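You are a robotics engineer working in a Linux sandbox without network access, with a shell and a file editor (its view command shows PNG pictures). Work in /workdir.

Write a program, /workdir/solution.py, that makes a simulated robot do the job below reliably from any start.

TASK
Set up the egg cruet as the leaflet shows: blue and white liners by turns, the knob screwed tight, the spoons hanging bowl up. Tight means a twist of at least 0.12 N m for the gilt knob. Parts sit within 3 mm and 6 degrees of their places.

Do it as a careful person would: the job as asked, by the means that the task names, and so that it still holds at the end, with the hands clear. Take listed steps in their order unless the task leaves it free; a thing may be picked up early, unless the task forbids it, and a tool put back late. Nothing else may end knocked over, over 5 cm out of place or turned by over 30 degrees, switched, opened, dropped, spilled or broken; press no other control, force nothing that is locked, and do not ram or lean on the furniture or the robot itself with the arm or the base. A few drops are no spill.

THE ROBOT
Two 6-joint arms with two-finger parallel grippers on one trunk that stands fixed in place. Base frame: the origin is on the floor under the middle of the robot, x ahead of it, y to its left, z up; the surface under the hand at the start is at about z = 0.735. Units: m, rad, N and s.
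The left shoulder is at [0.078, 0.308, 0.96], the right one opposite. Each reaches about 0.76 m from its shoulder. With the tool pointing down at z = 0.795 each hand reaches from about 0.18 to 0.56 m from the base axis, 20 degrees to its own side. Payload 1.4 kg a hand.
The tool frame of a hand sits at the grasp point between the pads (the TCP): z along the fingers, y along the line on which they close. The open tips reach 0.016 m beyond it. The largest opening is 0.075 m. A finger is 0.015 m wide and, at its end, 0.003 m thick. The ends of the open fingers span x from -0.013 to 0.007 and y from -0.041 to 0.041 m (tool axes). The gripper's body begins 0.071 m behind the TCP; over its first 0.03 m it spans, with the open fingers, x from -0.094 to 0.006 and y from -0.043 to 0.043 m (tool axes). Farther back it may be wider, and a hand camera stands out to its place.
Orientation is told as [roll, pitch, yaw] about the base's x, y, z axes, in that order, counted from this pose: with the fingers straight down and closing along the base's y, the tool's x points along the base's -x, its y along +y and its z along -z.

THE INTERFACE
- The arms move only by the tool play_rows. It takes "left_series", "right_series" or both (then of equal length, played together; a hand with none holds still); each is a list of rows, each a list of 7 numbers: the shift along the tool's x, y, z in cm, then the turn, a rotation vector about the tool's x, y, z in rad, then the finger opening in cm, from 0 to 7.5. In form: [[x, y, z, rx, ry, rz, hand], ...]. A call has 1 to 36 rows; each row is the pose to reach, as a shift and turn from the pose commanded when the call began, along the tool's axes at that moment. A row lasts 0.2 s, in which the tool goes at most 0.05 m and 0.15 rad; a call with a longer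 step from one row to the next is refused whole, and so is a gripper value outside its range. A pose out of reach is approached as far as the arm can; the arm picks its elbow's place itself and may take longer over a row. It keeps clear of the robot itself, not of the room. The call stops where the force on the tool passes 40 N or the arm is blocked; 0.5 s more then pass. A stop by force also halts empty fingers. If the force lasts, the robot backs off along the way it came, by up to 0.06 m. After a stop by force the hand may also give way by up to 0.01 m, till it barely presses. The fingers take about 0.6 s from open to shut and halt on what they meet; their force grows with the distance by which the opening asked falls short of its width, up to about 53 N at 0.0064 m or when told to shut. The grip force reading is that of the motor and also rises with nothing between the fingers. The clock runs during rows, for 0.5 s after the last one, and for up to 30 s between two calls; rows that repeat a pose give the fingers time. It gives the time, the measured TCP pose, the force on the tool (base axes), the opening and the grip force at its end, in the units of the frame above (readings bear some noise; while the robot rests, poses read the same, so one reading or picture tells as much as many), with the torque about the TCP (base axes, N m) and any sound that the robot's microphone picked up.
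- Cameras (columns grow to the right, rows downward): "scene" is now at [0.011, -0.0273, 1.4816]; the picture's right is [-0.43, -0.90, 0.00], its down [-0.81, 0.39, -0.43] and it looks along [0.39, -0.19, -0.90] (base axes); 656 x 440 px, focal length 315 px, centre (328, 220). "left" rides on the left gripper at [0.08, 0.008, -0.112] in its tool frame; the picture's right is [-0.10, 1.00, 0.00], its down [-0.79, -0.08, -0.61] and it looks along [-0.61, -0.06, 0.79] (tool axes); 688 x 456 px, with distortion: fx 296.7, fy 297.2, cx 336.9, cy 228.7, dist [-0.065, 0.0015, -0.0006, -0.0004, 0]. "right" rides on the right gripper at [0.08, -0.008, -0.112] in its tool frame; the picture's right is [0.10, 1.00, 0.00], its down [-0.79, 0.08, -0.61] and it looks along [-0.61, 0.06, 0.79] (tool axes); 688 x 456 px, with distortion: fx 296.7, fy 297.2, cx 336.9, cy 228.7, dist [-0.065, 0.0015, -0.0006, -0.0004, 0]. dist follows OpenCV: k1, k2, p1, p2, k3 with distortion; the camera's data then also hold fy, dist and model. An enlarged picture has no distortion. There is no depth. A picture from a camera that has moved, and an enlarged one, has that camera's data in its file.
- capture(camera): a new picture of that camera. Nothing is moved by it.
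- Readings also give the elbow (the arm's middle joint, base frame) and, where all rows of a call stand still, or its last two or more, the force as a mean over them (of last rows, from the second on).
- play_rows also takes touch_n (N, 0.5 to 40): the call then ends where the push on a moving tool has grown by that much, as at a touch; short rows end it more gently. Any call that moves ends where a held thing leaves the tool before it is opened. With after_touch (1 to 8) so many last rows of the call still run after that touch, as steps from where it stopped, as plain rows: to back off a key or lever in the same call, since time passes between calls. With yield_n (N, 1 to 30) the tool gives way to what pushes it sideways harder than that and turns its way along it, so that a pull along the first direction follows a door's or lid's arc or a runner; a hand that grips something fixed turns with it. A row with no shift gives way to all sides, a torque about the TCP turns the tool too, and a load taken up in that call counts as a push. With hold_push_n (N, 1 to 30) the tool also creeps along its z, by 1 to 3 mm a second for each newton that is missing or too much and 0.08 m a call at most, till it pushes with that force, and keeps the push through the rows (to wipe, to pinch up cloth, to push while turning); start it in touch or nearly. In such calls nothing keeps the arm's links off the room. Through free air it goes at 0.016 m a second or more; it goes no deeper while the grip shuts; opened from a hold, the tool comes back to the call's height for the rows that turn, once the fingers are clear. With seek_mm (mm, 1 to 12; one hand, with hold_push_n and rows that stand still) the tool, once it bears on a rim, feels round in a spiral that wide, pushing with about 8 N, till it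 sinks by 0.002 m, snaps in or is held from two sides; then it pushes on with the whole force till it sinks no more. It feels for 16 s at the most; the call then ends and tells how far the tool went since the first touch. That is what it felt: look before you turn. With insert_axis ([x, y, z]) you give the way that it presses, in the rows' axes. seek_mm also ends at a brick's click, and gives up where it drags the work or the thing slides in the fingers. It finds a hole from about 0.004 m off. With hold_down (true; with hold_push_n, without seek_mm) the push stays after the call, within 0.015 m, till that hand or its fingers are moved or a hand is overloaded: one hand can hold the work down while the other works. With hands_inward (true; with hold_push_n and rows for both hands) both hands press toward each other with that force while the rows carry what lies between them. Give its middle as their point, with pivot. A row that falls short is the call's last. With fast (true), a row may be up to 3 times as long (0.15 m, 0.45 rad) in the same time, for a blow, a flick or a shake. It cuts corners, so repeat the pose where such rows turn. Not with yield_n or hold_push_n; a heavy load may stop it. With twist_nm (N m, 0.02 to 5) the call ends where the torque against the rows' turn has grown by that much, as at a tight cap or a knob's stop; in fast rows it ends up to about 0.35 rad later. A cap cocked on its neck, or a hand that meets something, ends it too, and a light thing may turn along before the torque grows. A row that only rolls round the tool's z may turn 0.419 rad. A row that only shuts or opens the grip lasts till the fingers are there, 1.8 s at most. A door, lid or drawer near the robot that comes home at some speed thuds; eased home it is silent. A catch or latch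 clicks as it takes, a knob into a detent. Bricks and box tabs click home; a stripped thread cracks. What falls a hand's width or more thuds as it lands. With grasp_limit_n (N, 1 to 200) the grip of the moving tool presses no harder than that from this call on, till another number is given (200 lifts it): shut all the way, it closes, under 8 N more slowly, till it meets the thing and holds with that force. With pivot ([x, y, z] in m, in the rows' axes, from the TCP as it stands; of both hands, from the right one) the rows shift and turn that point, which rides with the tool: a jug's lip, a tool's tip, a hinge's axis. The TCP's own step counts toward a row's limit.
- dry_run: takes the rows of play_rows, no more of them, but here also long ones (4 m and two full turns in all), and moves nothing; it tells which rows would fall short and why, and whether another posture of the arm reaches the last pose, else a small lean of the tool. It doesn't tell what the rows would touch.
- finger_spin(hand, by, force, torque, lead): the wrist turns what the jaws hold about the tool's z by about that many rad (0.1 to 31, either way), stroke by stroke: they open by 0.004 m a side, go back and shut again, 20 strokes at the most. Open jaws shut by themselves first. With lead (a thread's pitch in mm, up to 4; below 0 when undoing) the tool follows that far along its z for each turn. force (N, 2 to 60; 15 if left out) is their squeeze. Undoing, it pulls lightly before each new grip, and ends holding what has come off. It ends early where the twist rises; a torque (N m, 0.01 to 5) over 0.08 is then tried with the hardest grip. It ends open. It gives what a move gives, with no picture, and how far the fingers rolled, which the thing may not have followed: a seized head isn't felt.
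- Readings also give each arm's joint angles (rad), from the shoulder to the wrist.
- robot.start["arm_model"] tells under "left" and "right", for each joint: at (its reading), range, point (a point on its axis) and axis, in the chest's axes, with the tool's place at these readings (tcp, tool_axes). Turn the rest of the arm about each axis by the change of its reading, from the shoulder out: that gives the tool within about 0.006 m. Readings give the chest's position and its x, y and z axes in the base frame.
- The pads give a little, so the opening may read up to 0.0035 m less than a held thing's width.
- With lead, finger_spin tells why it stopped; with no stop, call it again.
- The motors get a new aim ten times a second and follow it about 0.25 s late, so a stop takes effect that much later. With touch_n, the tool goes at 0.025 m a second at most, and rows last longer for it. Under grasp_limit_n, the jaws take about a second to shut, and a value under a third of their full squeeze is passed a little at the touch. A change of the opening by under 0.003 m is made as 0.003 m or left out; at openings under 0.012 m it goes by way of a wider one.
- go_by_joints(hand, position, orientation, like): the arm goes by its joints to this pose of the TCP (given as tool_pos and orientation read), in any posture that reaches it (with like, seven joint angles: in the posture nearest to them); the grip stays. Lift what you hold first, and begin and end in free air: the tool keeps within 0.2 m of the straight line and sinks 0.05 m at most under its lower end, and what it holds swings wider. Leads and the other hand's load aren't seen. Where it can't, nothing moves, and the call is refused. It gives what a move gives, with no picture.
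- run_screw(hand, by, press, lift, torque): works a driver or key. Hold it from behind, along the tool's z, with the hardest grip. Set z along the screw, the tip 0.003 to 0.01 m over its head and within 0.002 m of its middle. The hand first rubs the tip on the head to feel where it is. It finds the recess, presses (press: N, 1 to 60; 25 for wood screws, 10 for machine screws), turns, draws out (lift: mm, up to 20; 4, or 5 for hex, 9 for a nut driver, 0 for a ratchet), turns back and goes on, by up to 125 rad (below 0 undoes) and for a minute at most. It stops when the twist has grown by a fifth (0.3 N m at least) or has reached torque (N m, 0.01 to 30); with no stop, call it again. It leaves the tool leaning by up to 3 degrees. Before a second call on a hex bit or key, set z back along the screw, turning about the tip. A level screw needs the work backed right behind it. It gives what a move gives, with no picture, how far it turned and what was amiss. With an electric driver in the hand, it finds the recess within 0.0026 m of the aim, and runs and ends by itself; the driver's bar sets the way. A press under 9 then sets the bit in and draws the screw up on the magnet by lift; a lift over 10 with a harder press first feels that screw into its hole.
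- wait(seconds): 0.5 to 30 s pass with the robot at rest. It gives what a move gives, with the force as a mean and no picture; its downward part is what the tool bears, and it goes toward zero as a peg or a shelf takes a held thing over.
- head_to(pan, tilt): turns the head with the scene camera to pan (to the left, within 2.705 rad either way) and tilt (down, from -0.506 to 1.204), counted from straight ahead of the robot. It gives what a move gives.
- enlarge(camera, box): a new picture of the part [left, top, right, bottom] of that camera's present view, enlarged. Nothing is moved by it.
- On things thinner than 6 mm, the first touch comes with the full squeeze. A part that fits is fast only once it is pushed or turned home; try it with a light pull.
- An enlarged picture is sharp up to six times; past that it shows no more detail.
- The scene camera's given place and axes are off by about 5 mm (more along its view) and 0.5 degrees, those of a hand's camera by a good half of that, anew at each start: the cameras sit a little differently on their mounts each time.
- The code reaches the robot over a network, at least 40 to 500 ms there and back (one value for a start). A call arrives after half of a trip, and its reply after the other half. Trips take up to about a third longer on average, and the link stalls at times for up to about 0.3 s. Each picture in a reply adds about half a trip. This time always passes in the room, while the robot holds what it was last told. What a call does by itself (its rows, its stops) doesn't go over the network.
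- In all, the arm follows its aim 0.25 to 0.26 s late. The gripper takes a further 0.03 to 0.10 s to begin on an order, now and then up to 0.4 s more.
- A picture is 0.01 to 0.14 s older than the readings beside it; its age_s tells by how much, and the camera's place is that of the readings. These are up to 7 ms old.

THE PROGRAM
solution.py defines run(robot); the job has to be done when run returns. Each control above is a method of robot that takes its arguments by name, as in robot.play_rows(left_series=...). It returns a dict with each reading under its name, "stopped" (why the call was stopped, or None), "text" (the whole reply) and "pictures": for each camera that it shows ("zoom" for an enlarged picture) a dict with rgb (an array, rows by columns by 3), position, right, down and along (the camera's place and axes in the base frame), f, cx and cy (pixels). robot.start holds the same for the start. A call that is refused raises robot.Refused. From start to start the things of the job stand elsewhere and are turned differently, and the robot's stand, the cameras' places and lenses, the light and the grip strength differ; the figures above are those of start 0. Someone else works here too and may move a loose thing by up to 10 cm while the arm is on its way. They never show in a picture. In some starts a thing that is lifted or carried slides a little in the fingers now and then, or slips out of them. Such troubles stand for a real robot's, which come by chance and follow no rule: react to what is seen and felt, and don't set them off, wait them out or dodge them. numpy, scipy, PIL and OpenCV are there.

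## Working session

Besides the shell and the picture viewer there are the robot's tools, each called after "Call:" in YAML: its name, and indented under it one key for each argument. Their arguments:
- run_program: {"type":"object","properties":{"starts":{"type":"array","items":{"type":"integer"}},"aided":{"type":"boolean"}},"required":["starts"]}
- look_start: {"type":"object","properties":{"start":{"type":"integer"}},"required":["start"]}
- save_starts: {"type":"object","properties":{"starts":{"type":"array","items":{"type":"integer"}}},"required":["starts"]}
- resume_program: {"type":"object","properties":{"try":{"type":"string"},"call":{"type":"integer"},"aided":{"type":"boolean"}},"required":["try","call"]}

Start 0 reads:
time_s: 0.0
left_tool_pos: [0.2856, 0.4265, 0.9618]
left_orientation: [0.012, -0.002, 0.002]
left_force: [1.0, -0.2, 0.3]
left_torque: [0.05, 0.01, -0.02]
left_grip_width: 0.075
left_grasp_force: 0.0
left_joint angles: [-0.433, 0.094, 0.0, 1.799, 1.243, 1.581, -0.431]
left_elbow: [0.1009, 0.3189, 1.2229]
right_tool_pos: [0.3445, -0.192, 0.9643]
right_orientation: [0.003, 0.004, 0.0]
right_force: [-1.1, 0.5, -0.5]
right_torque: [0.05, -0.01, 0.0]
right_grip_width: 0.075
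right_grasp_force: 0.3
right_joint angles: [0.316, 0.286, 0.0, 1.562, 1.297, 1.566, 0.316]
right_elbow: [0.15, -0.271, 1.2129]
chest position: [-0.0, -0.0, 0.9599]
chest axes: [[1.0, 0.0, 0.0], [0.0, 1.0, 0.0], [0.0, 0.0, 1.0]]
head pan, tilt: [-0.447, 1.121]
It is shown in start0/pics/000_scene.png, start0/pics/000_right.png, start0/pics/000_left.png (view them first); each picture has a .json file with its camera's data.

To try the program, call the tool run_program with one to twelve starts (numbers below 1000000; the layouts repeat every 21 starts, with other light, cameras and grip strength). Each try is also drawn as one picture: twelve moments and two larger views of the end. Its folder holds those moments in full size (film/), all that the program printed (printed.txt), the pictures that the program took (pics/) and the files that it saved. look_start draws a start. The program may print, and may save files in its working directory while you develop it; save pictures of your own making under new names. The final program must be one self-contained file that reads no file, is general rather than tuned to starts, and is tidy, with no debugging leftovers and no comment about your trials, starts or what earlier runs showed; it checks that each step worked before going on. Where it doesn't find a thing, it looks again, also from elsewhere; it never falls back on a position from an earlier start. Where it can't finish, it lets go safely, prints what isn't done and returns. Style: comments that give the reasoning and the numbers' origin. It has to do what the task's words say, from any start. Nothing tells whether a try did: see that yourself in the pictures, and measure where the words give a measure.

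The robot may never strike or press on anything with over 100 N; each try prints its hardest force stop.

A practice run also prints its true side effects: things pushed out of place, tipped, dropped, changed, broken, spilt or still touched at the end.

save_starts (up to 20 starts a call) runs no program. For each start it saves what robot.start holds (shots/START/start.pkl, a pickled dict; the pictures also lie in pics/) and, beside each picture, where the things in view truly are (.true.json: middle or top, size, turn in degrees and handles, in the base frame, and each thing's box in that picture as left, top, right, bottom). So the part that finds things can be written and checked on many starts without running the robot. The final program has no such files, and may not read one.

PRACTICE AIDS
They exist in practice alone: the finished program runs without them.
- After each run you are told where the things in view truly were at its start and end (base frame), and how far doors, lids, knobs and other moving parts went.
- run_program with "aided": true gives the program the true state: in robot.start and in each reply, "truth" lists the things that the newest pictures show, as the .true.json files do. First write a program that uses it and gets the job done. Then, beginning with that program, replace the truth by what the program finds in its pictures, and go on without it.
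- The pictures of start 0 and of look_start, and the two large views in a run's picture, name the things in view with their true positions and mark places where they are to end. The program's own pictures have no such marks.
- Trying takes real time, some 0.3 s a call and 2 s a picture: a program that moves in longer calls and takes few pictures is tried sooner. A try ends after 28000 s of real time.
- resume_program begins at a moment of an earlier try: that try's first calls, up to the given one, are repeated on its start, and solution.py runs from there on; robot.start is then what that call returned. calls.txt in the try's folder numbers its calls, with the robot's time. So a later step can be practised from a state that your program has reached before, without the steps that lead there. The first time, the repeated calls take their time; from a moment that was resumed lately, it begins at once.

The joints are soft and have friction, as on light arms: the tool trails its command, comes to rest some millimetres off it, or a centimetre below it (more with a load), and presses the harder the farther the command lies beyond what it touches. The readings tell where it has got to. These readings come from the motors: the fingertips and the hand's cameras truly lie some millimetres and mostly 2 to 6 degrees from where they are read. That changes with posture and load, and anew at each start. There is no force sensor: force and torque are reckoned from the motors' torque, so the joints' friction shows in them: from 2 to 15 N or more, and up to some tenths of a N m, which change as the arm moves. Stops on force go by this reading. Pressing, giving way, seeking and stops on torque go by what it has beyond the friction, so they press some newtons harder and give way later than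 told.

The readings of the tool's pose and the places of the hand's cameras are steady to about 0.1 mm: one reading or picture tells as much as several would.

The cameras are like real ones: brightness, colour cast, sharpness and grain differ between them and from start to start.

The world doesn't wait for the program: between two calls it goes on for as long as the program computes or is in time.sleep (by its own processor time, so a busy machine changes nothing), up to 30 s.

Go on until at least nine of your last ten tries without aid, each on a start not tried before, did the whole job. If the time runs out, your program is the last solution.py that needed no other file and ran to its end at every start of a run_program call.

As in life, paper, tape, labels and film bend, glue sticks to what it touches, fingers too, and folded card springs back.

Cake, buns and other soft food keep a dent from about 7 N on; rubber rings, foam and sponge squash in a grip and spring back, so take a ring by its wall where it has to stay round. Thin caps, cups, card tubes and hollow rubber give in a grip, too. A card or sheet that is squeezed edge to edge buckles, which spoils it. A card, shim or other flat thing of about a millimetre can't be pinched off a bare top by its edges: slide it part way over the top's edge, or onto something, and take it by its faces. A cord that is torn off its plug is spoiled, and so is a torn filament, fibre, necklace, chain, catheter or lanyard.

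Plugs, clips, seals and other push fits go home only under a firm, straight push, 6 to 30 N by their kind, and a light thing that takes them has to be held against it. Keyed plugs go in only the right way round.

```bash
cd /workdir; ls -laR . | head -60; cat start0/pics/*.json; nproc; free -g; python3 --version
```

```text
.:
total 16
drwxr-xr-x  4 agent agent 4096 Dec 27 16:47 .
drwxr-xr-x 22 root  root  4096 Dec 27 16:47 ..
drwxr-xr-x  2 agent agent 4096 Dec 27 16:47 pics
drwxr-xr-x  3 agent agent 4096 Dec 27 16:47 start0

./pics:
total 8
drwxr-xr-x 2 agent agent 4096 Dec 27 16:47 .
drwxr-xr-x 4 agent agent 4096 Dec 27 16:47 ..

./start0:
total 12
drwxr-xr-x 3 agent agent 4096 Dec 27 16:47 .
drwxr-xr-x 4 agent agent 4096 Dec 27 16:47 ..
drwxr-xr-x 2 agent agent 4096 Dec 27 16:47 pics

./start0/pics:
total 1480
drwxr-xr-x 2 agent agent   4096 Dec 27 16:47 .
drwxr-xr-x 3 agent agent   4096 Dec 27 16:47 ..
-rw-r--r-- 1 agent agent    276 Jan  1  1970 000_left.json
-rw-r--r-- 1 agent agent 483934 Jan  1  1970 000_left.png
-rw-r--r-- 1 agent agent    275 Jan  1  1970 000_right.json
-rw-r--r-- 1 agent agent 489435 Jan  1  1970 000_right.png
-rw-r--r-- 1 agent agent    199 Jan  1  1970 000_scene.json
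-rw-r--r-- 1 agent agent 514694 Jan  1  1970 000_scene.png
{"position": [0.2057, 0.4327, 1.0746], "right": [0.0947, 0.9954, 0.0137], "down": [0.7867, -0.0832, 0.6117], "along": [0.61, -0.0472, -0.7909], "f": 296.7, "cx": 336.9, "cy": 228.7, "fy": 297.2, "dist": [-0.065, 0.0015, -0.0006, -0.0004, 0], "model": "radial", "age_s": 0.034}{"position": [0.2651, -0.2008, 1.0755], "right": [-0.0974, 0.9953, 0.0052], "down": [0.7889, 0.074, 0.61], "along": [0.6067, 0.0634, -0.7924], "f": 296.7, "cx": 336.9, "cy": 228.7, "fy": 297.2, "dist": [-0.065, 0.0015, -0.0006, -0.0004, 0], "model": "radial", "age_s": 0.049}{"position": [0.011, -0.0273, 1.4816], "right": [-0.4316, -0.9021, 0.0], "down": [-0.8124, 0.3887, -0.4346], "along": [0.3921, -0.1876, -0.9006], "f": 315.2, "cx": 328.0, "cy": 220.0, "age_s": 0.053}2
               total        used        free      shared  buff/cache   available
Mem:               3           0           3           0           0           3
Swap:              0           0           0
Python 3.13.15
```

View /workdir/start0/pics/000_scene.png

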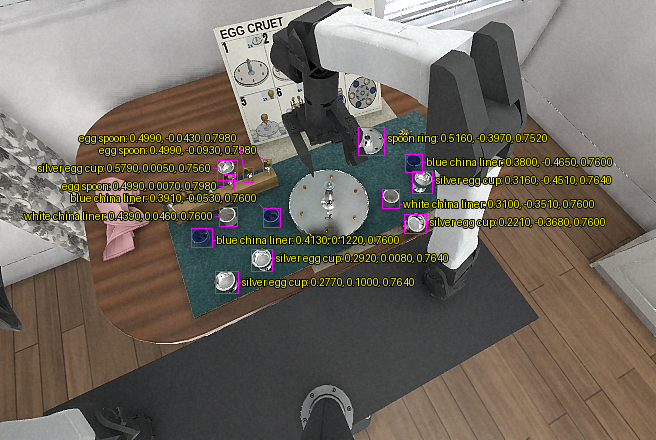

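View /workdir/start0/pics/000_right.png

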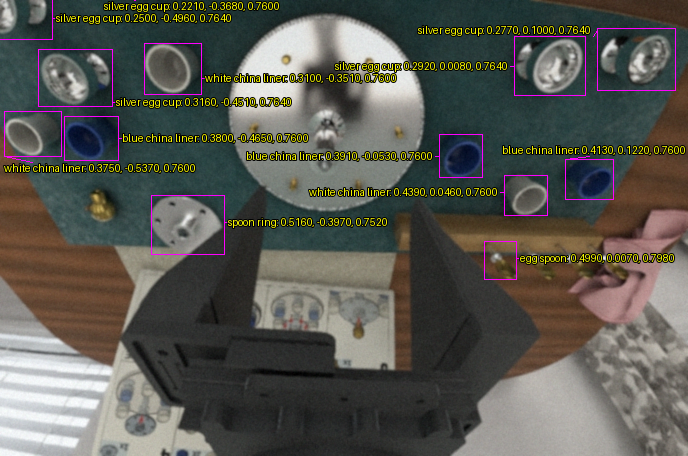

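View /workdir/start0/pics/000_left.png

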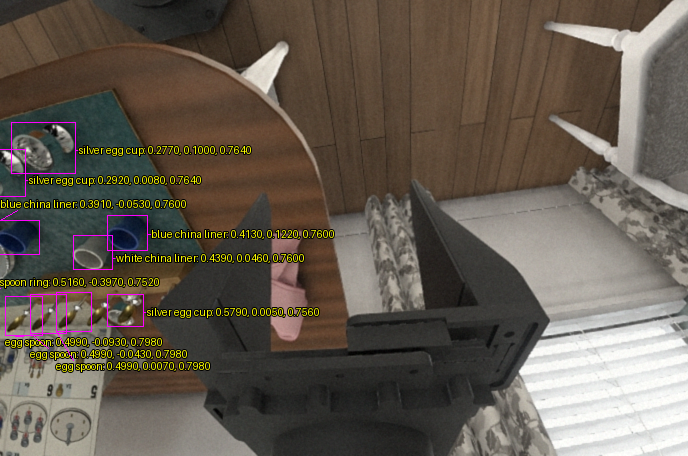

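Call:
save_starts:
  starts: [0,1,2,3,4,5,6,7,8,9,10,11,12,13,14,15,16,17,18,19]

```text
shots/0: start.pkl, pics/000_scene.true.json, pics/000_right.true.json, pics/000_left.true.json
shots/1: start.pkl, pics/000_scene.true.json, pics/000_right.true.json, pics/000_left.true.json
shots/2: start.pkl, pics/000_scene.true.json, pics/000_right.true.json, pics/000_left.true.json
shots/3: start.pkl, pics/000_scene.true.json, pics/000_right.true.json, pics/000_left.true.json
shots/4: start.pkl, pics/000_scene.true.json, pics/000_right.true.json, pics/000_left.true.json
shots/5: start.pkl, pics/000_scene.true.json, pics/000_right.true.json, pics/000_left.true.json
shots/6: start.pkl, pics/000_scene.true.json, pics/000_right.true.json, pics/000_left.true.json
shots/7: start.pkl, pics/000_scene.true.json, pics/000_right.true.json, pics/000_left.true.json
shots/8: start.pkl, pics/000_scene.true.json, pics/000_right.true.json, pics/000_left.true.json
shots/9: start.pkl, pics/000_scene.true.json, pics/000_right.true.json, pics/000_left.true.json
shots/10: start.pkl, pics/000_scene.true.json, pics/000_right.true.json, pics/000_left.true.json
shots/11: start.pkl, pics/000_scene.true.json, pics/000_right.true.json, pics/000_left.true.json
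shots/12: start.pkl, pics/000_scene.true.json, pics/000_right.true.json, pics/000_left.true.json
shots/13: start.pkl, pics/000_scene.true.json, pics/000_right.true.json, pics/000_left.true.json
shots/14: start.pkl, pics/000_scene.true.json, pics/000_right.true.json, pics/000_left.true.json
shots/15: start.pkl, pics/000_scene.true.json, pics/000_right.true.json, pics/000_left.true.json
shots/16: start.pkl, pics/000_scene.true.json, pics/000_right.true.json, pics/000_left.true.json
shots/17: start.pkl, pics/000_scene.true.json, pics/000_right.true.json, pics/000_left.true.json
shots/18: start.pkl, pics/000_scene.true.json, pics/000_right.true.json, pics/000_left.true.json
shots/19: start.pkl, pics/000_scene.true.json, pics/000_right.true.json, pics/000_left.true.json
```

Call:
look_start:
  start: 1

```text
time_s: 0.0
left_tool_pos: [0.3278, 0.259, 0.964]
left_orientation: [0.002, 0.002, 0.002]
left_force: [-0.4, 0.2, 0.7]
left_torque: [0.02, 0.0, 0.0]
left_grip_width: 0.075
left_grasp_force: 0.0
left_joint angles: [0.131, 0.164, 0.0, 1.71, 1.269, 1.573, 0.134]
left_elbow: [0.123, 0.2919, 1.2199]
right_tool_pos: [0.2629, -0.0714, 1.0183]
right_orientation: [0.004, 0.004, 0.0]
right_force: [-0.2, 0.1, 0.6]
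right_torque: [-0.02, 0.0, -0.04]
right_grip_width: 0.075
right_grasp_force: 0.0
right_joint angles: [0.745, 0.26, 0.0, 1.377, 1.504, 1.566, 0.745]
right_elbow: [0.1248, -0.2399, 1.215]
chest position: [-0.0002, -0.0, 0.9599]
chest axes: [[1.0, 0.0, 0.0], [0.0, 1.0, 0.0], [0.0, 0.0, 1.0]]
head pan, tilt: [-0.009, 0.972]
pictures: runs/002_start1/pics/000_scene.png, runs/002_start1/pics/000_right.png, runs/002_start1/pics/000_left.png
```

```bash
cd /workdir; ls shots/0 shots/0/pics runs/002_start1 runs/002_start1/pics; python3 -c "
import json
d=json.load(open('shots/0/pics/000_scene.true.json'))
print(type(d))
for t in (d if isinstance(d,list) else d.items()): print(t)
"; python3 -c "
import pickle
d=pickle.load(open('shots/0/start.pkl','rb'))
for k,v in d.items():
    if k=='pictures':
        for c,p in v.items(): print(c,{a:(b if a!='rgb' else b.shape) for a,b in p.items()})
    else: print(repr(k),':',v)
"
```

```text
runs/002_start1:
pics

runs/002_start1/pics:
000_left.json
000_left.png
000_right.json
000_right.png
000_scene.json
000_scene.png

shots/0:
pics
start.pkl

shots/0/pics:
000_left.json
000_left.png
000_left.true.json
000_right.json
000_right.png
000_right.true.json
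000_scene.json
000_scene.png
000_scene.true.json
<class 'dict'>
('time_s', 0.0)
('things', [{'name': 'silver egg cup', 'centre': [0.579, 0.005, 0.756], 'size': [0.045, 0.045, 0.043], 'yaw': 98.0, 'tilt': 0, 'foot_top_z': [0.735, 0.778], 'box': [217, 160, 237, 180]}, {'name': 'blue china liner', 'centre': [0.391, -0.053, 0.76], 'size': [0.041, 0.041, 0.035], 'yaw': -50.0, 'tilt': 0, 'foot_top_z': [0.743, 0.778], 'box': [263, 208, 280, 227]}, {'name': 'silver egg cup', 'centre': [0.221, -0.368, 0.76], 'size': [0.045, 0.045, 0.043], 'yaw': 91.0, 'tilt': 14, 'foot_top_z': [0.734, 0.787], 'box': [404, 214, 426, 233]}, {'name': 'white china liner', 'centre': [0.439, 0.046, 0.76], 'size': [0.041, 0.041, 0.035], 'yaw': 31.0, 'tilt': 0, 'foot_top_z': [0.743, 0.778], 'box': [219, 207, 237, 226]}, {'name': 'silver egg cup', 'centre': [0.292, 0.008, 0.764], 'size': [0.045, 0.045, 0.043], 'yaw': 151.0, 'tilt': 0, 'foot_top_z': [0.743, 0.786], 'box': [251, 249, 272, 271]}, {'name': 'blue china liner', 'centre': [0.413, 0.122, 0.76], 'size': [0.041, 0.041, 0.035], 'yaw': -49.0, 'tilt': 0, 'foot_top_z': [0.743, 0.778], 'box': [191, 228, 212, 247]}, {'name': 'silver egg cup', 'centre': [0.316, -0.451, 0.764], 'size': [0.045, 0.045, 0.043], 'yaw': 89.0, 'tilt': 0, 'foot_top_z': [0.743, 0.786], 'box': [412, 171, 432, 193]}, {'name': 'white china liner', 'centre': [0.31, -0.351, 0.76], 'size': [0.041, 0.041, 0.035], 'yaw': -82.0, 'tilt': 0, 'foot_top_z': [0.743, 0.778], 'box': [382, 189, 399, 208]}, {'name': 'silver egg cup', 'centre': [0.277, 0.1, 0.764], 'size': [0.045, 0.045, 0.043], 'yaw': -38.0, 'tilt': 0, 'foot_top_z': [0.743, 0.786], 'box': [215, 271, 238, 293]}, {'name': 'blue china liner', 'centre': [0.38, -0.465, 0.76], 'size': [0.041, 0.041, 0.035], 'yaw': -89.0, 'tilt': 0, 'foot_top_z':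 [0.743, 0.778], 'box': [405, 154, 422, 172]}, {'name': 'silver egg cup', 'centre': [0.25, -0.496, 0.764], 'size': [0.045, 0.045, 0.043], 'yaw': -165.0, 'tilt': 0, 'foot_top_z': [0.743, 0.786]}, {'name': 'white china liner', 'centre': [0.375, -0.537, 0.76], 'size': [0.041, 0.041, 0.035], 'yaw': -90.0, 'tilt': 0, 'foot_top_z': [0.743, 0.778]}, {'name': 'spoon ring', 'centre': [0.516, -0.397, 0.752], 'size': [0.1, 0.1, 0.019], 'yaw': -136.0, 'tilt': 0, 'foot_top_z': [0.743, 0.762], 'box': [358, 127, 384, 155]}, {'name': 'egg spoon', 'centre': [0.499, -0.093, 0.798], 'size': [0.022, 0.012, 0.111], 'yaw': -90.0, 'tilt': 1, 'foot_top_z': [0.743, 0.854], 'box': [263, 159, 271, 175]}, {'name': 'egg spoon', 'centre': [0.499, -0.043, 0.798], 'size': [0.022, 0.012, 0.111], 'yaw': -90.0, 'tilt': 1, 'foot_top_z': [0.743, 0.854], 'box': [243, 167, 253, 182]}, {'name': 'egg spoon', 'centre': [0.499, 0.007, 0.798], 'size': [0.022, 0.012, 0.111], 'yaw': -90.0, 'tilt': 1, 'foot_top_z': [0.743, 0.854], 'box': [223, 174, 234, 189]}])
'stopped' : None
'text' : time_s: 0.0
left_tool_pos: [0.2856, 0.4265, 0.9618]
left_orientation: [0.012, -0.002, 0.002]
left_force: [1.0, -0.2, 0.3]
left_torque: [0.05, 0.01, -0.02]
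left_grip_width: 0.075
left_grasp_force: 0.0
left_joint angles: [-0.433, 0.094, 0.0, 1.799, 1.243, 1.581, -0.431]
left_elbow: [0.1009, 0.3189, 1.2229]
right_tool_pos: [0.3445, -0.192, 0.9643]
right_orientation: [0.003, 0.004, 0.0]
right_force: [-1.1, 0.5, -0.5]
right_torque: [0.05, -0.01, 0.0]
right_grip_width: 0.075
right_grasp_force: 0.3
right_joint angles: [0.316, 0.286, 0.0, 1.562, 1.297, 1.566, 0.316]
right_elbow: [0.15, -0.271, 1.2129]
chest position: [-0.0, -0.0, 0.9599]
chest axes: [[1.0, 0.0, 0.0], [0.0, 1.0, 0.0], [0.0, 0.0, 1.0]]
head pan, tilt: [-0.447, 1.121]
'time_s' : 0.0
'left_tool_pos' : [0.2856, 0.4265, 0.9618]
'left_orientation' : [0.012, -0.002, 0.002]
'left_force' : [1.0, -0.2, 0.3]
'left_torque' : [0.05, 0.01, -0.02]
'left_grip_width' : 0.075
'left_grasp_force' : 0.0
'left_joint angles' : [-0.433, 0.094, 0.0, 1.799, 1.243, 1.581, -0.431]
'left_elbow' : [0.1009, 0.3189, 1.2229]
'right_tool_pos' : [0.3445, -0.192, 0.9643]
'right_orientation' : [0.003, 0.004, 0.0]
'right_force' : [-1.1, 0.5, -0.5]
'right_torque' : [0.05, -0.01, 0.0]
'right_grip_width' : 0.075
'right_grasp_force' : 0.3
'right_joint angles' : [0.316, 0.286, 0.0, 1.562, 1.297, 1.566, 0.316]
'right_elbow' : [0.15, -0.271, 1.2129]
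'chest position' : [-0.0, -0.0, 0.9599]
'chest axes' : [[1.0, 0.0, 0.0], [0.0, 1.0, 0.0], [0.0, 0.0, 1.0]]
'head pan, tilt' : [-0.447, 1.121]
scene {'position': array([ 0.011 , -0.0273,  1.4816]), 'right': array([-0.4316, -0.9021,  0.    ]), 'down': array([-0.8124,  0.3887, -0.4346]), 'along': array([ 0.3921, -0.1876, -0.9006]), 'f': 315.2, 'cx': 328.0, 'cy': 220.0, 'age_s': 0.053, 'rgb': (440, 656, 3)}
right {'position': array([ 0.2651, -0.2008,  1.0755]), 'right': array([-0.0974,  0.9953,  0.0052]), 'down': array([0.7889, 0.074 , 0.61  ]), 'along': array([ 0.6067,  0.0634, -0.7924]), 'f': 296.7, 'cx': 336.9, 'cy': 228.7, 'fy': 297.2, 'dist': array([-0.065 ,  0.0015, -0.0006, -0.0004,  0.    ]), 'model': 'radial', 'age_s': 0.049, 'rgb': (456, 688, 3)}
left {'position': array([0.2057, 0.4327, 1.0746]), 'right': array([0.0947, 0.9954, 0.0137]), 'down': array([ 0.7867, -0.0832,  0.6117]), 'along': array([ 0.61  , -0.0472, -0.7909]), 'f': 296.7, 'cx': 336.9, 'cy': 228.7, 'fy': 297.2, 'dist': array([-0.065 ,  0.0015, -0.0006, -0.0004,  0.    ]), 'model': 'radial', 'age_s': 0.034, 'rgb': (456, 688, 3)}
'arm_model' : {'left': {'at': [-0.43249, 0.09442, 0.0, 1.79856, 1.24198, 1.58197, -0.4304], 'range': [[-2.58309, 3.01942], [-1.53589, 2.05949], [0.0, 0.0], [0.03491, 3.05433], [-1.53589, 1.53589], [0.03491, 3.10669], [-2.05949, 2.05949]], 'point': [[0.06, 0.3, -0.0409], [0.0782, 0.3084, 0.0], [0.0782, 0.3084, 0.0], [0.1008, 0.3188, 0.2628], [0.329, 0.4242, 0.2421], [0.3653, 0.441, 0.1684], [0.3295, 0.4249, 0.1329]], 'axis': [[0.0, 0.0, -1.0], [-0.4192, 0.9079, 0.0], [0.0, 0.0, 0.0], [-0.4192, 0.9079, 0.0], [-0.4192, 0.9079, 0.0], [0.9079, 0.4192, 0.0066], [-0.0013, -0.0129, 0.9999]], 'slides': [False, False, False, False, False, False, False], 'tcp': [0.2857, 0.4265, 0.0018], 'tool_axes':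 [[-1.0, -0.0023, -0.0014], [-0.0023, 0.9999, 0.0129], [0.0013, 0.0129, -0.9999]]}, 'right': {'at': [0.31538, 0.28536, 0.0, 1.56172, 1.29608, 1.56591, 0.31573], 'range': [[-2.58309, 3.01942], [-1.53589, 2.05949], [0.0, 0.0], [0.03491, 3.05433], [-1.53589, 1.53589], [0.03491, 3.10669], [-2.05949, 2.05949]], 'point': [[0.06, -0.3, -0.0409], [0.079, -0.2938, 0.0], [0.079, -0.2938, 0.0], [0.1497, -0.2707, 0.2533], [0.3893, -0.1925, 0.2442], [0.4268, -0.1804, 0.1701], [0.3891, -0.1925, 0.1349]], 'axis': [[0.0, 0.0, 1.0], [-0.3101, 0.9507, 0.0], [0.0, 0.0, 0.0], [-0.3101, 0.9507, 0.0], [-0.3101, 0.9507, 0.0], [-0.9507, -0.3101, 0.0016], [-0.003, 0.0042, -1.0]], 'slides': [False, False, False, False, False, False, False], 'tcp': [0.3447, -0.1919, 0.004], 'tool_axes': [[-1.0, 0.0005, 0.003], [0.0005, 1.0, 0.0042], [-0.003, 0.0042, -1.0]]}}
```

View /workdir/runs/002_start1/pics/000_scene.png

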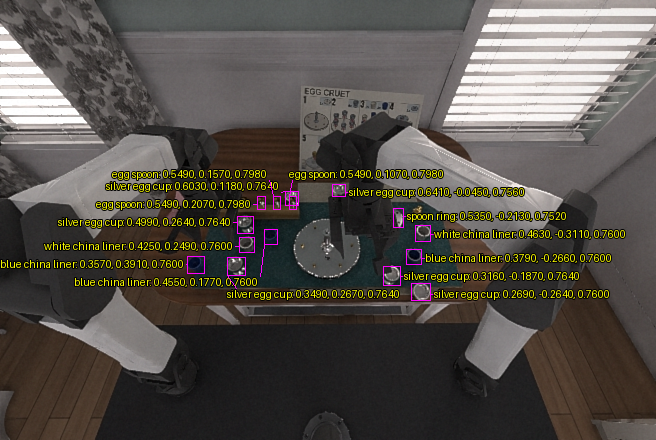

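```bash
cd /workdir; cat > tab.py <<'E'
import json,sys
for s in range(20):
    seen={}
    for c in ['scene','right','left']:
        d=json.load(open(f'shots/{s}/pics/000_{c}.true.json'))
        for t in d['things']:
            seen[(t['name'],tuple(t['centre']))]=t
    print('start',s)
    for k in sorted(seen):
        t=seen[k]; print('   ',t['name'],t['centre'],t['size'] if s==0 else '',t['yaw'],t['tilt'],t['foot_top_z'],{a:b for a,b in t.items() if a not in('name','centre','size','yaw','tilt','foot_top_z','box')} or '')
E
python3 tab.py | head -150
```

```text
start 0
    blue china liner [0.38, -0.465, 0.76] [0.041, 0.041, 0.035] -89.0 0 [0.743, 0.778] 
    blue china liner [0.391, -0.053, 0.76] [0.041, 0.041, 0.035] -50.0 0 [0.743, 0.778] 
    blue china liner [0.413, 0.122, 0.76] [0.041, 0.041, 0.035] -49.0 0 [0.743, 0.778] 
    egg spoon [0.499, -0.093, 0.798] [0.022, 0.012, 0.111] -90.0 1 [0.743, 0.854] 
    egg spoon [0.499, -0.043, 0.798] [0.022, 0.012, 0.111] -90.0 1 [0.743, 0.854] 
    egg spoon [0.499, 0.007, 0.798] [0.022, 0.012, 0.111] -90.0 1 [0.743, 0.854] 
    silver egg cup [0.221, -0.368, 0.76] [0.045, 0.045, 0.043] 91.0 14 [0.734, 0.787] 
    silver egg cup [0.25, -0.496, 0.764] [0.045, 0.045, 0.043] -165.0 0 [0.743, 0.786] 
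    silver egg cup [0.277, 0.1, 0.764] [0.045, 0.045, 0.043] -38.0 0 [0.743, 0.786] 
    silver egg cup [0.292, 0.008, 0.764] [0.045, 0.045, 0.043] 151.0 0 [0.743, 0.786] 
    silver egg cup [0.316, -0.451, 0.764] [0.045, 0.045, 0.043] 89.0 0 [0.743, 0.786] 
    silver egg cup [0.579, 0.005, 0.756] [0.045, 0.045, 0.043] 98.0 0 [0.735, 0.778] 
    spoon ring [0.516, -0.397, 0.752] [0.1, 0.1, 0.019] -136.0 0 [0.743, 0.762] 
    white china liner [0.31, -0.351, 0.76] [0.041, 0.041, 0.035] -82.0 0 [0.743, 0.778] 
    white china liner [0.375, -0.537, 0.76] [0.041, 0.041, 0.035] -90.0 0 [0.743, 0.778] 
    white china liner [0.439, 0.046, 0.76] [0.041, 0.041, 0.035] 31.0 0 [0.743, 0.778] 
start 1
    blue china liner [0.357, 0.391, 0.76]  97.0 0 [0.743, 0.778] 
    blue china liner [0.379, -0.266, 0.76]  120.0 0 [0.743, 0.778] 
    blue china liner [0.455, 0.177, 0.76]  12.0 0 [0.743, 0.778] 
    egg spoon [0.549, 0.107, 0.798]  -90.0 1 [0.743, 0.854] 
    egg spoon [0.549, 0.157, 0.798]  -90.0 1 [0.743, 0.854] 
    egg spoon [0.549, 0.207, 0.798]  -90.0 1 [0.743, 0.854] 
    silver egg cup [0.269, -0.264, 0.76]  1.0 14 [0.734, 0.786] 
    silver egg cup [0.316, -0.187, 0.764]  43.0 0 [0.743, 0.786] 
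    silver egg cup [0.349, 0.267, 0.764]  -25.0 0 [0.743, 0.786] 
    silver egg cup [0.499, 0.264, 0.764]  17.0 0 [0.743, 0.786] 
    silver egg cup [0.603, 0.118, 0.764]  -69.0 0 [0.743, 0.786] 
    silver egg cup [0.641, -0.045, 0.756]  52.0 0 [0.735, 0.778] 
    spoon ring [0.535, -0.213, 0.752]  -90.0 0 [0.743, 0.762] 
    white china liner [0.425, -0.173, 0.76]  -90.0 0 [0.743, 0.778] 
    white china liner [0.425, 0.249, 0.76]  -90.0 0 [0.743, 0.778] 
    white china liner [0.463, -0.311, 0.76]  -6.0 0 [0.743, 0.778] 
start 2
    blue china liner [0.384, 0.23, 0.76]  19.0 0 [0.743, 0.778] 
    blue china liner [0.404, -0.387, 0.76]  21.0 0 [0.743, 0.778] 
    blue china liner [0.491, 0.006, 0.76]  106.0 0 [0.743, 0.778] 
    egg spoon [0.549, -0.043, 0.798]  -90.0 1 [0.743, 0.854] 
    egg spoon [0.549, 0.007, 0.798]  -90.0 1 [0.743, 0.854] 
    egg spoon [0.549, 0.057, 0.798]  -90.0 1 [0.743, 0.854] 
    silver egg cup [0.333, -0.325, 0.764]  83.0 0 [0.743, 0.786] 
    silver egg cup [0.335, -0.487, 0.764]  -90.0 0 [0.743, 0.786] 
    silver egg cup [0.335, 0.017, 0.764]  -90.0 0 [0.743, 0.786] 
    silver egg cup [0.356, 0.134, 0.764]  100.0 0 [0.743, 0.786] 
    silver egg cup [0.408, -0.003, 0.764]  -58.0 0 [0.743, 0.786] 
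    silver egg cup [0.644, -0.242, 0.756]  -23.0 0 [0.735, 0.778] 
    spoon ring [0.535, -0.363, 0.752]  -90.0 0 [0.743, 0.762] 
    white china liner [0.396, -0.323, 0.76]  -91.0 0 [0.743, 0.778] 
    white china liner [0.425, -0.487, 0.76]  -90.0 0 [0.743, 0.778] 
    white china liner [0.498, 0.109, 0.76]  8.0 0 [0.743, 0.778] 
start 3
    blue china liner [0.324, 0.109, 0.76]  127.0 0 [0.743, 0.778] 
    blue china liner [0.375, -0.305, 0.76]  -90.0 0 [0.743, 0.778] 
    blue china liner [0.426, 0.264, 0.76]  -15.0 0 [0.743, 0.778] 
    egg spoon [0.499, 0.057, 0.798]  -90.0 1 [0.743, 0.854] 
    egg spoon [0.499, 0.107, 0.798]  -90.0 1 [0.743, 0.854] 
    egg spoon [0.499, 0.157, 0.798]  -90.0 1 [0.743, 0.854] 
    silver egg cup [0.262, -0.201, 0.764]  -27.0 0 [0.743, 0.786] 
    silver egg cup [0.285, -0.311, 0.764]  125.0 0 [0.743, 0.786] 
    silver egg cup [0.35, 0.337, 0.764]  80.0 0 [0.743, 0.786] 
    silver egg cup [0.444, 0.102, 0.764]  15.0 0 [0.743, 0.786] 
    silver egg cup [0.548, -0.102, 0.764]  166.0 0 [0.743, 0.786] 
    silver egg cup [0.577, 0.302, 0.76]  -148.0 16 [0.731, 0.79] 
    spoon ring [0.545, -0.219, 0.752]  -5.0 0 [0.743, 0.762] 
    white china liner [0.284, 0.229, 0.76]  112.0 0 [0.743, 0.778] 
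    white china liner [0.369, -0.242, 0.76]  139.0 0 [0.743, 0.778] 
    white china liner [0.375, -0.387, 0.76]  -90.0 0 [0.743, 0.778] 
start 4
    blue china liner [0.459, -0.011, 0.76]  91.0 0 [0.743, 0.778] 
    blue china liner [0.485, -0.473, 0.76]  127.0 0 [0.743, 0.778] 
    blue china liner [0.486, 0.163, 0.76]  -5.0 0 [0.743, 0.778] 
    egg spoon [0.549, -0.093, 0.798]  -90.0 1 [0.743, 0.854] 
    egg spoon [0.549, -0.043, 0.798]  -90.0 1 [0.743, 0.854] 
    egg spoon [0.549, 0.007, 0.798]  -90.0 1 [0.743, 0.854] 
    silver egg cup [0.335, -0.537, 0.764]  -90.0 0 [0.743, 0.786] 
    silver egg cup [0.335, -0.033, 0.764]  -90.0 0 [0.743, 0.786] 
    silver egg cup [0.357, 0.079, 0.764]  155.0 0 [0.743, 0.786] 
    silver egg cup [0.361, 0.168, 0.764]  -31.0 0 [0.743, 0.786] 
    silver egg cup [0.406, -0.461, 0.764]  129.0 0 [0.743, 0.786] 
    silver egg cup [0.424, -0.369, 0.764]  -65.0 0 [0.743, 0.786] 
    spoon ring [0.629, -0.471, 0.75]  22.0 7 [0.733, 0.767] 
    white china liner [0.425, -0.537, 0.76]  -90.0 0 [0.743, 0.778] 
    white china liner [0.431, 0.092, 0.76]  55.0 0 [0.743, 0.778] 
    white china liner [0.507, -0.35, 0.76]  147.0 0 [0.743, 0.778] 
start 5
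    blue china liner [0.434, -0.374, 0.76]  -122.0 0 [0.743, 0.778] 
    blue china liner [0.477, 0.17, 0.76]  34.0 0 [0.743, 0.778] 
    blue china liner [0.495, -0.007, 0.76]  41.0 0 [0.743, 0.778] 
    egg spoon [0.549, -0.043, 0.798]  -90.0 1 [0.743, 0.854] 
    egg spoon [0.549, 0.007, 0.798]  -90.0 1 [0.743, 0.854] 
    egg spoon [0.549, 0.057, 0.798]  -90.0 1 [0.743, 0.854] 
    silver egg cup [0.306, 0.206, 0.764]  75.0 0 [0.743, 0.786] 
    silver egg cup [0.363, -0.453, 0.764]  160.0 0 [0.743, 0.786] 
    silver egg cup [0.399, 0.156, 0.764]  173.0 0 [0.743, 0.786] 
    silver egg cup [0.492, 0.082, 0.764]  -26.0 0 [0.743, 0.786] 
    silver egg cup [0.511, -0.388, 0.764]  160.0 0 [0.743, 0.786] 
    silver egg cup [0.64, -0.419, 0.756]  10.0 0 [0.735, 0.778] 
    spoon ring [0.608, -0.259, 0.752]  -68.0 0 [0.743, 0.762] 
    white china liner [0.414, 0.088, 0.76]  -72.0 0 [0.743, 0.778] 
    white china liner [0.415, -0.297, 0.76]  96.0 0 [0.743, 0.778] 
    white china liner [0.479, -0.48, 0.76]  19.0 0 [0.743, 0.778] 
start 6
    blue china liner [0.375, -0.305, 0.76]  -90.0 0 [0.743, 0.778] 
    blue china liner [0.385, 0.139, 0.76]  169.0 0 [0.743, 0.778] 
    blue china liner [0.446, 0.319, 0.76]  -44.0 0 [0.743, 0.778] 
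    egg spoon [0.499, 0.057, 0.798]  -90.0 1 [0.743, 0.854] 
    egg spoon [0.499, 0.107, 0.798]  -90.0 1 [0.743, 0.854] 
    egg spoon [0.499, 0.157, 0.798]  -90.0 1 [0.743, 0.854] 
    silver egg cup [0.257, -0.312, 0.764]  135.0 0 [0.743, 0.786] 
    silver egg cup [0.258, -0.385, 0.764]  79.0 0 [0.743, 0.786] 
    silver egg cup [0.285, 0.199, 0.764]  -90.0 0 [0.743, 0.786] 
    silver egg cup [0.3, 0.306, 0.764]  -33.0 0 [0.743, 0.786] 
    silver egg cup [0.437, 0.245, 0.764]  168.0 0 [0.743, 0.786] 
    silver egg cup [0.45, -0.239, 0.764]  127.0 0 [0.743, 0.786] 
    spoon ring [0.553, -0.355, 0.752]  159.0 0 [0.743, 0.762] 
    white china liner [0.35, 0.218, 0.76]  -91.0 0 [0.743, 0.778] 
    white china liner [0.353, -0.203, 0.76]  135.0 0 [0.743, 0.778] 
    white china liner [0.375, -0.387, 0.76]  -90.0 0 [0.743, 0.778] 
start 7
    blue china liner [0.386, 0.038, 0.76]  -178.0 0 [0.743, 0.778] 
    blue china liner [0.4, -0.385, 0.76]  5.0 0 [0.743, 0.778] 
    blue china liner [0.479, 0.161, 0.76]  92.0 0 [0.743, 0.778] 
    egg spoon [0.549, -0.043, 0.798]  -90.0 1 [0.743, 0.854] 
    egg spoon [0.549, 0.007, 0.798]  -90.0 1 [0.743, 0.854] 
    egg spoon [0.549, 0.057, 0.798]  -90.0 1 [0.743, 0.854] 
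    silver egg cup [0.297, 0.029, 0.764]  116.0 0 [0.743, 0.786] 
    silver egg cup [0.311, -0.47, 0.764]  151.0 0 [0.743, 0.786] 
    silver egg cup [0.329, -0.304, 0.764]  134.0 0 [0.743, 0.786] 
    silver egg cup [0.487, 0.236, 0.764]  85.0 0 [0.743, 0.786] 
    silver egg cup [0.491, -0.003, 0.764]  -82.0 0 [0.743, 0.786] 
    silver egg cup [0.498, -0.376, 0.764]  56.0 0 [0.743, 0.786] 
    spoon ring [0.632, -0.318, 0.75]  169.0 7 [0.734, 0.766] 
    white china liner [0.425, 0.099, 0.76]  -90.0 0 [0.743, 0.778] 
    white china liner [0.434, -0.301, 0.76]  56.0 0 [0.743, 0.778] 
    white china liner [0.484, -0.48, 0.76]  94.0 0 [0.743, 0.778] 
start 8
    blue china liner [0.34, -0.292, 0.76]  60.0 0 [0.743, 0.778] 
    blue china liner [0.364, 0.317, 0.76]  25.0 0 [0.743, 0.778] 
    blue china liner [0.378, 0.136, 0.76]  -22.0 0 [0.743, 0.778] 
    egg spoon [0.499, 0.057, 0.798]  -90.0 1 [0.743, 0.854] 
    egg spoon [0.499, 0.107, 0.798]  -90.0 1 [0.743, 0.854] 
    egg spoon [0.499, 0.157, 0.798]  -90.0 1 [0.743, 0.854] 
    silver egg cup [0.256, -0.31, 0.764]  71.0 0 [0.743, 0.786] 
    silver egg cup [0.284, 0.336, 0.764]  117.0 0 [0.743, 0.786] 
    silver egg cup [0.298, 0.212, 0.764]  53.0 0 [0.743, 0.786] 
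    silver egg cup [0.312, 0.132, 0.764]  90.0 0 [0.743, 0.786] 
    silver egg cup [0.348, -0.373, 0.764]  151.0 0 [0.743, 0.786] 
    silver egg cup [0.547, -0.147, 0.764]  -65.0 0 [0.743, 0.786] 
    spoon ring [0.485, -0.263, 0.752]  -90.0 0 [0.743, 0.762] 
```

```bash
cd /workdir; cat > mont.py <<'E'
import pickle,numpy as np,cv2
ims=[]
for s in range(20):
    d=pickle.load(open(f'shots/{s}/start.pkl','rb'))
    im=d['pictures']['scene']['rgb'].copy()
    cv2.putText(im,str(s),(10,30),0,1,(255,255,0),2)
    ims.append(im)
for k in range(0,20,6):
    g=ims[k:k+6]
    while len(g)<6: g.append(np.zeros_like(g[0]))
    m=np.vstack([np.hstack(g[0:2]),np.hstack(g[2:4]),np.hstack(g[4:6])])
    cv2.imwrite(f'pics/mont{k//6}.png',m[:,:,::-1])
E
python3 mont.py
```

```text
(no output)
```

View /workdir/pics/mont0.png

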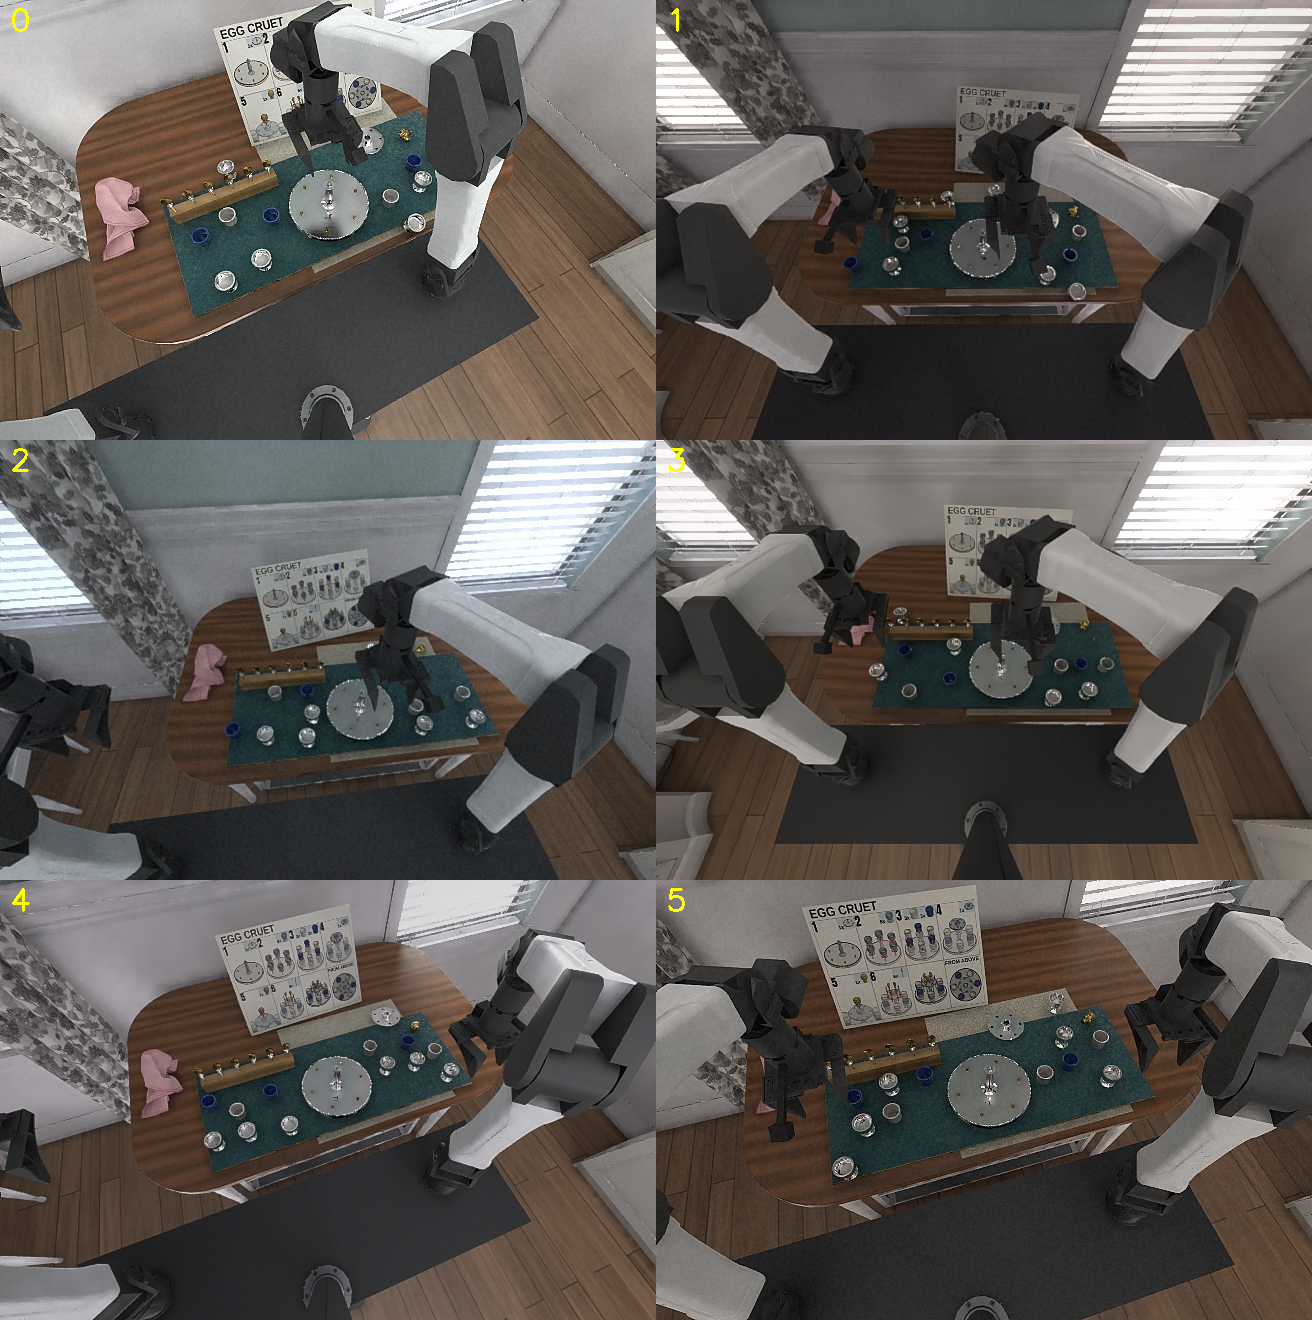

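```bash
cd /workdir; cat > solution.py <<'E'
import numpy as np
def run(robot):
    r=robot.enlarge(camera='scene',box=[210,20,370,160])
    print(r['text'])
    print({k:v for k,v in r['pictures']['zoom'].items() if k!='rgb'}, r['pictures']['zoom']['rgb'].shape)
    for b in ([215,20,295,95],[280,20,360,95],[225,85,305,155],[290,70,370,140],[280,160,380,250],[360,110,460,200],[190,150,300,230],[190,200,300,290]):
        r=robot.enlarge(camera='scene',box=b)
        print({k:v for k,v in r['pictures']['zoom'].items() if k!='rgb'}, r['pictures']['zoom']['rgb'].shape)
E
```

```text
(no output)
```

Call:
run_program:
  starts: [4]
  aided: true

```text
start 4: the program ran to its end; ended at 1 s after 9 calls; force stops 0; side effects: none; picture: runs/003_start4/film.png
truly, at the start (base frame, m): silver egg cup middle [0.335, -0.033, 0.764], turned -90.0 degrees; blue china liner middle [0.459, -0.011, 0.76], turned 91.0 degrees; silver egg cup middle [0.424, -0.369, 0.764], turned -65.0 degrees; white china liner middle [0.431, 0.092, 0.76], turned 55.0 degrees; silver egg cup middle [0.357, 0.079, 0.764], turned 155.0 degrees; blue china liner middle [0.486, 0.163, 0.76], turned -5.0 degrees; silver egg cup middle [0.406, -0.461, 0.764], turned 129.0 degrees; white china liner middle [0.507, -0.35, 0.76], turned 147.0 degrees; silver egg cup middle [0.361, 0.168, 0.764], turned -31.0 degrees; blue china liner middle [0.485, -0.473, 0.76], turned 127.0 degrees; silver egg cup middle [0.335, -0.537, 0.764], turned -90.0 degrees; white china liner middle [0.425, -0.537, 0.76], turned -90.0 degrees; spoon ring middle [0.629, -0.471, 0.75], turned 22.0 degrees; egg spoon middle [0.549, -0.093, 0.798], turned -90.0 degrees; egg spoon middle [0.549, -0.043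, 0.798], turned -90.0 degrees; egg spoon middle [0.549, 0.007, 0.798], turned -90.0 degrees
truly, at the end (base frame, m): silver egg cup middle [0.335, -0.033, 0.764], turned -90.0 degrees; blue china liner middle [0.459, -0.011, 0.76], turned 91.0 degrees; silver egg cup middle [0.424, -0.369, 0.764], turned -65.0 degrees; white china liner middle [0.431, 0.092, 0.76], turned 55.0 degrees; silver egg cup middle [0.357, 0.079, 0.764], turned 155.0 degrees; blue china liner middle [0.486, 0.163, 0.76], turned -5.0 degrees; silver egg cup middle [0.406, -0.461, 0.764], turned 129.0 degrees; white china liner middle [0.507, -0.35, 0.76], turned 147.0 degrees; silver egg cup middle [0.361, 0.168, 0.764], turned -31.0 degrees; blue china liner middle [0.485, -0.473, 0.76], turned 127.0 degrees; silver egg cup middle [0.335, -0.537, 0.764], turned -90.0 degrees; white china liner middle [0.425, -0.537, 0.76], turned -90.0 degrees; spoon ring middle [0.629, -0.471, 0.75], turned 22.0 degrees; egg spoon middle [0.549, -0.093, 0.798], turned -90.0 degrees; egg spoon middle [0.549, -0.043, 0.798], turned -90.0 degrees; egg spoon middle [0.549, 0.007, 0.798], turned -90.0 degrees
3.14 times; it has an f, cx and cy of its own
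{'position': array([ 0.0163, -0.0238,  1.4849]), 'right': array([-0.3567, -0.9342,  0.    ]), 'down': array([-0.8204,  0.3132, -0.4784]), 'along': array([ 0.4469, -0.1706, -0.8782]), 'f': 882.1, 'cx': 447.4, 'cy': 628.6, 'age_s': 0.104} (440, 656, 3)
{'position': array([ 0.0163, -0.0238,  1.4849]), 'right': array([-0.3567, -0.9342,  0.    ]), 'down': array([-0.8204,  0.3132, -0.4784]), 'along': array([ 0.4469, -0.1706, -0.8782]), 'f': 1646.6, 'cx': 756.3, 'cy': 1173.3, 'age_s': 0.108} (440, 656, 3)
{'position': array([ 0.0163, -0.0238,  1.4849]), 'right': array([-0.3567, -0.9342,  0.    ]), 'down': array([-0.8204,  0.3132, -0.4784]), 'along': array([ 0.4469, -0.1706, -0.8782]), 'f': 1646.6, 'cx': 374.9, 'cy': 1173.3, 'age_s': 0.122} (440, 656, 3)
{'position': array([ 0.0163, -0.0238,  1.4849]), 'right': array([-0.3567, -0.9342,  0.    ]), 'down': array([-0.8204,  0.3132, -0.4784]), 'along': array([ 0.4469, -0.1706, -0.8782]), 'f': 1764.2, 'cx': 724.0, 'cy': 848.6, 'age_s': 0.125} (440, 656, 3)
{'position': array([ 0.0163, -0.0238,  1.4849]), 'right': array([-0.3567, -0.9342,  0.    ]), 'down': array([-0.8204,  0.3132, -0.4784]), 'along': array([ 0.4469, -0.1706, -0.8782]), 'f': 1764.2, 'cx': 315.4, 'cy': 942.9, 'age_s': 0.105} (440, 656, 3)
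{'position': array([ 0.0163, -0.0238,  1.4849]), 'right': array([-0.3567, -0.9342,  0.    ]), 'down': array([-0.8204,  0.3132, -0.4784]), 'along': array([ 0.4469, -0.1706, -0.8782]), 'f': 1372.1, 'cx': 318.2, 'cy': 293.3, 'age_s': 0.119} (440, 656, 3)
{'position': array([ 0.0163, -0.0238,  1.4849]), 'right': array([-0.3567, -0.9342,  0.    ]), 'down': array([-0.8204,  0.3132, -0.4784]), 'along': array([ 0.4469, -0.1706, -0.8782]), 'f': 1372.1, 'cx': -72.9, 'cy': 537.8, 'age_s': 0.099} (440, 656, 3)
{'position': array([ 0.0163, -0.0238,  1.4849]), 'right': array([-0.3567, -0.9342,  0.    ]), 'down': array([-0.8204,  0.3132, -0.4784]), 'along': array([ 0.4469, -0.1706, -0.8782]), 'f': 1543.6, 'cx': 784.5, 'cy': 385.0, 'age_s': 0.103} (440, 656, 3)
{'position': array([ 0.0163, -0.0238,  1.4849]), 'right': array([-0.3567, -0.9342,  0.    ]), 'down': array([-0.8204,  0.3132, -0.4784]), 'along': array([ 0.4469, -0.1706, -0.8782]), 'f': 1372.1, 'cx': 733.8, 'cy': 97.8, 'age_s': 0.116} (440, 656, 3)
```

```bash
cd /workdir; ls runs/003_start4 runs/003_start4/pics; cat runs/003_start4/calls.txt; cat > grid.py <<'E'
import sys,cv2,numpy as np
out=sys.argv[1]; cols=int(sys.argv[2]); ims=[cv2.imread(f) for f in sys.argv[3:]]
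h=max(i.shape[0] for i in ims); w=max(i.shape[1] for i in ims)
ims=[cv2.copyMakeBorder(i,0,h-i.shape[0],0,w-i.shape[1],0) for i in ims]
for i,f in zip(ims,sys.argv[3:]): cv2.putText(i,f.split('/')[-1][:-4],(5,h-8),0,0.6,(0,255,255),2)
while len(ims)%cols: ims.append(np.zeros_like(ims[0]))
cv2.imwrite(out,np.vstack([np.hstack(ims[i:i+cols]) for i in range(0,len(ims),cols)]))
E
python3 grid.py pics/a.png 2 runs/003_start4/pics/00[2-5]*.png;python3 grid.py pics/b.png 2 runs/003_start4/pics/00[6-9]*.png
```

```text
runs/003_start4:
calls.txt
film
film.png
pics
printed.txt
solution.py

runs/003_start4/pics:
000_left.json
000_left.png
000_right.json
000_right.png
000_scene.json
000_scene.png
001_zoom.json
001_zoom.png
002_zoom.json
002_zoom.png
003_zoom.json
003_zoom.png
004_zoom.json
004_zoom.png
005_zoom.json
005_zoom.png
006_zoom.json
006_zoom.png
007_zoom.json
007_zoom.png
008_zoom.json
008_zoom.png
009_zoom.json
009_zoom.png
1 0.1 s enlarge
2 0.1 s enlarge
3 0.2 s enlarge
4 0.3 s enlarge
5 0.4 s enlarge
6 0.4 s enlarge
7 0.5 s enlarge
8 0.6 s enlarge
9 0.7 s enlarge
```

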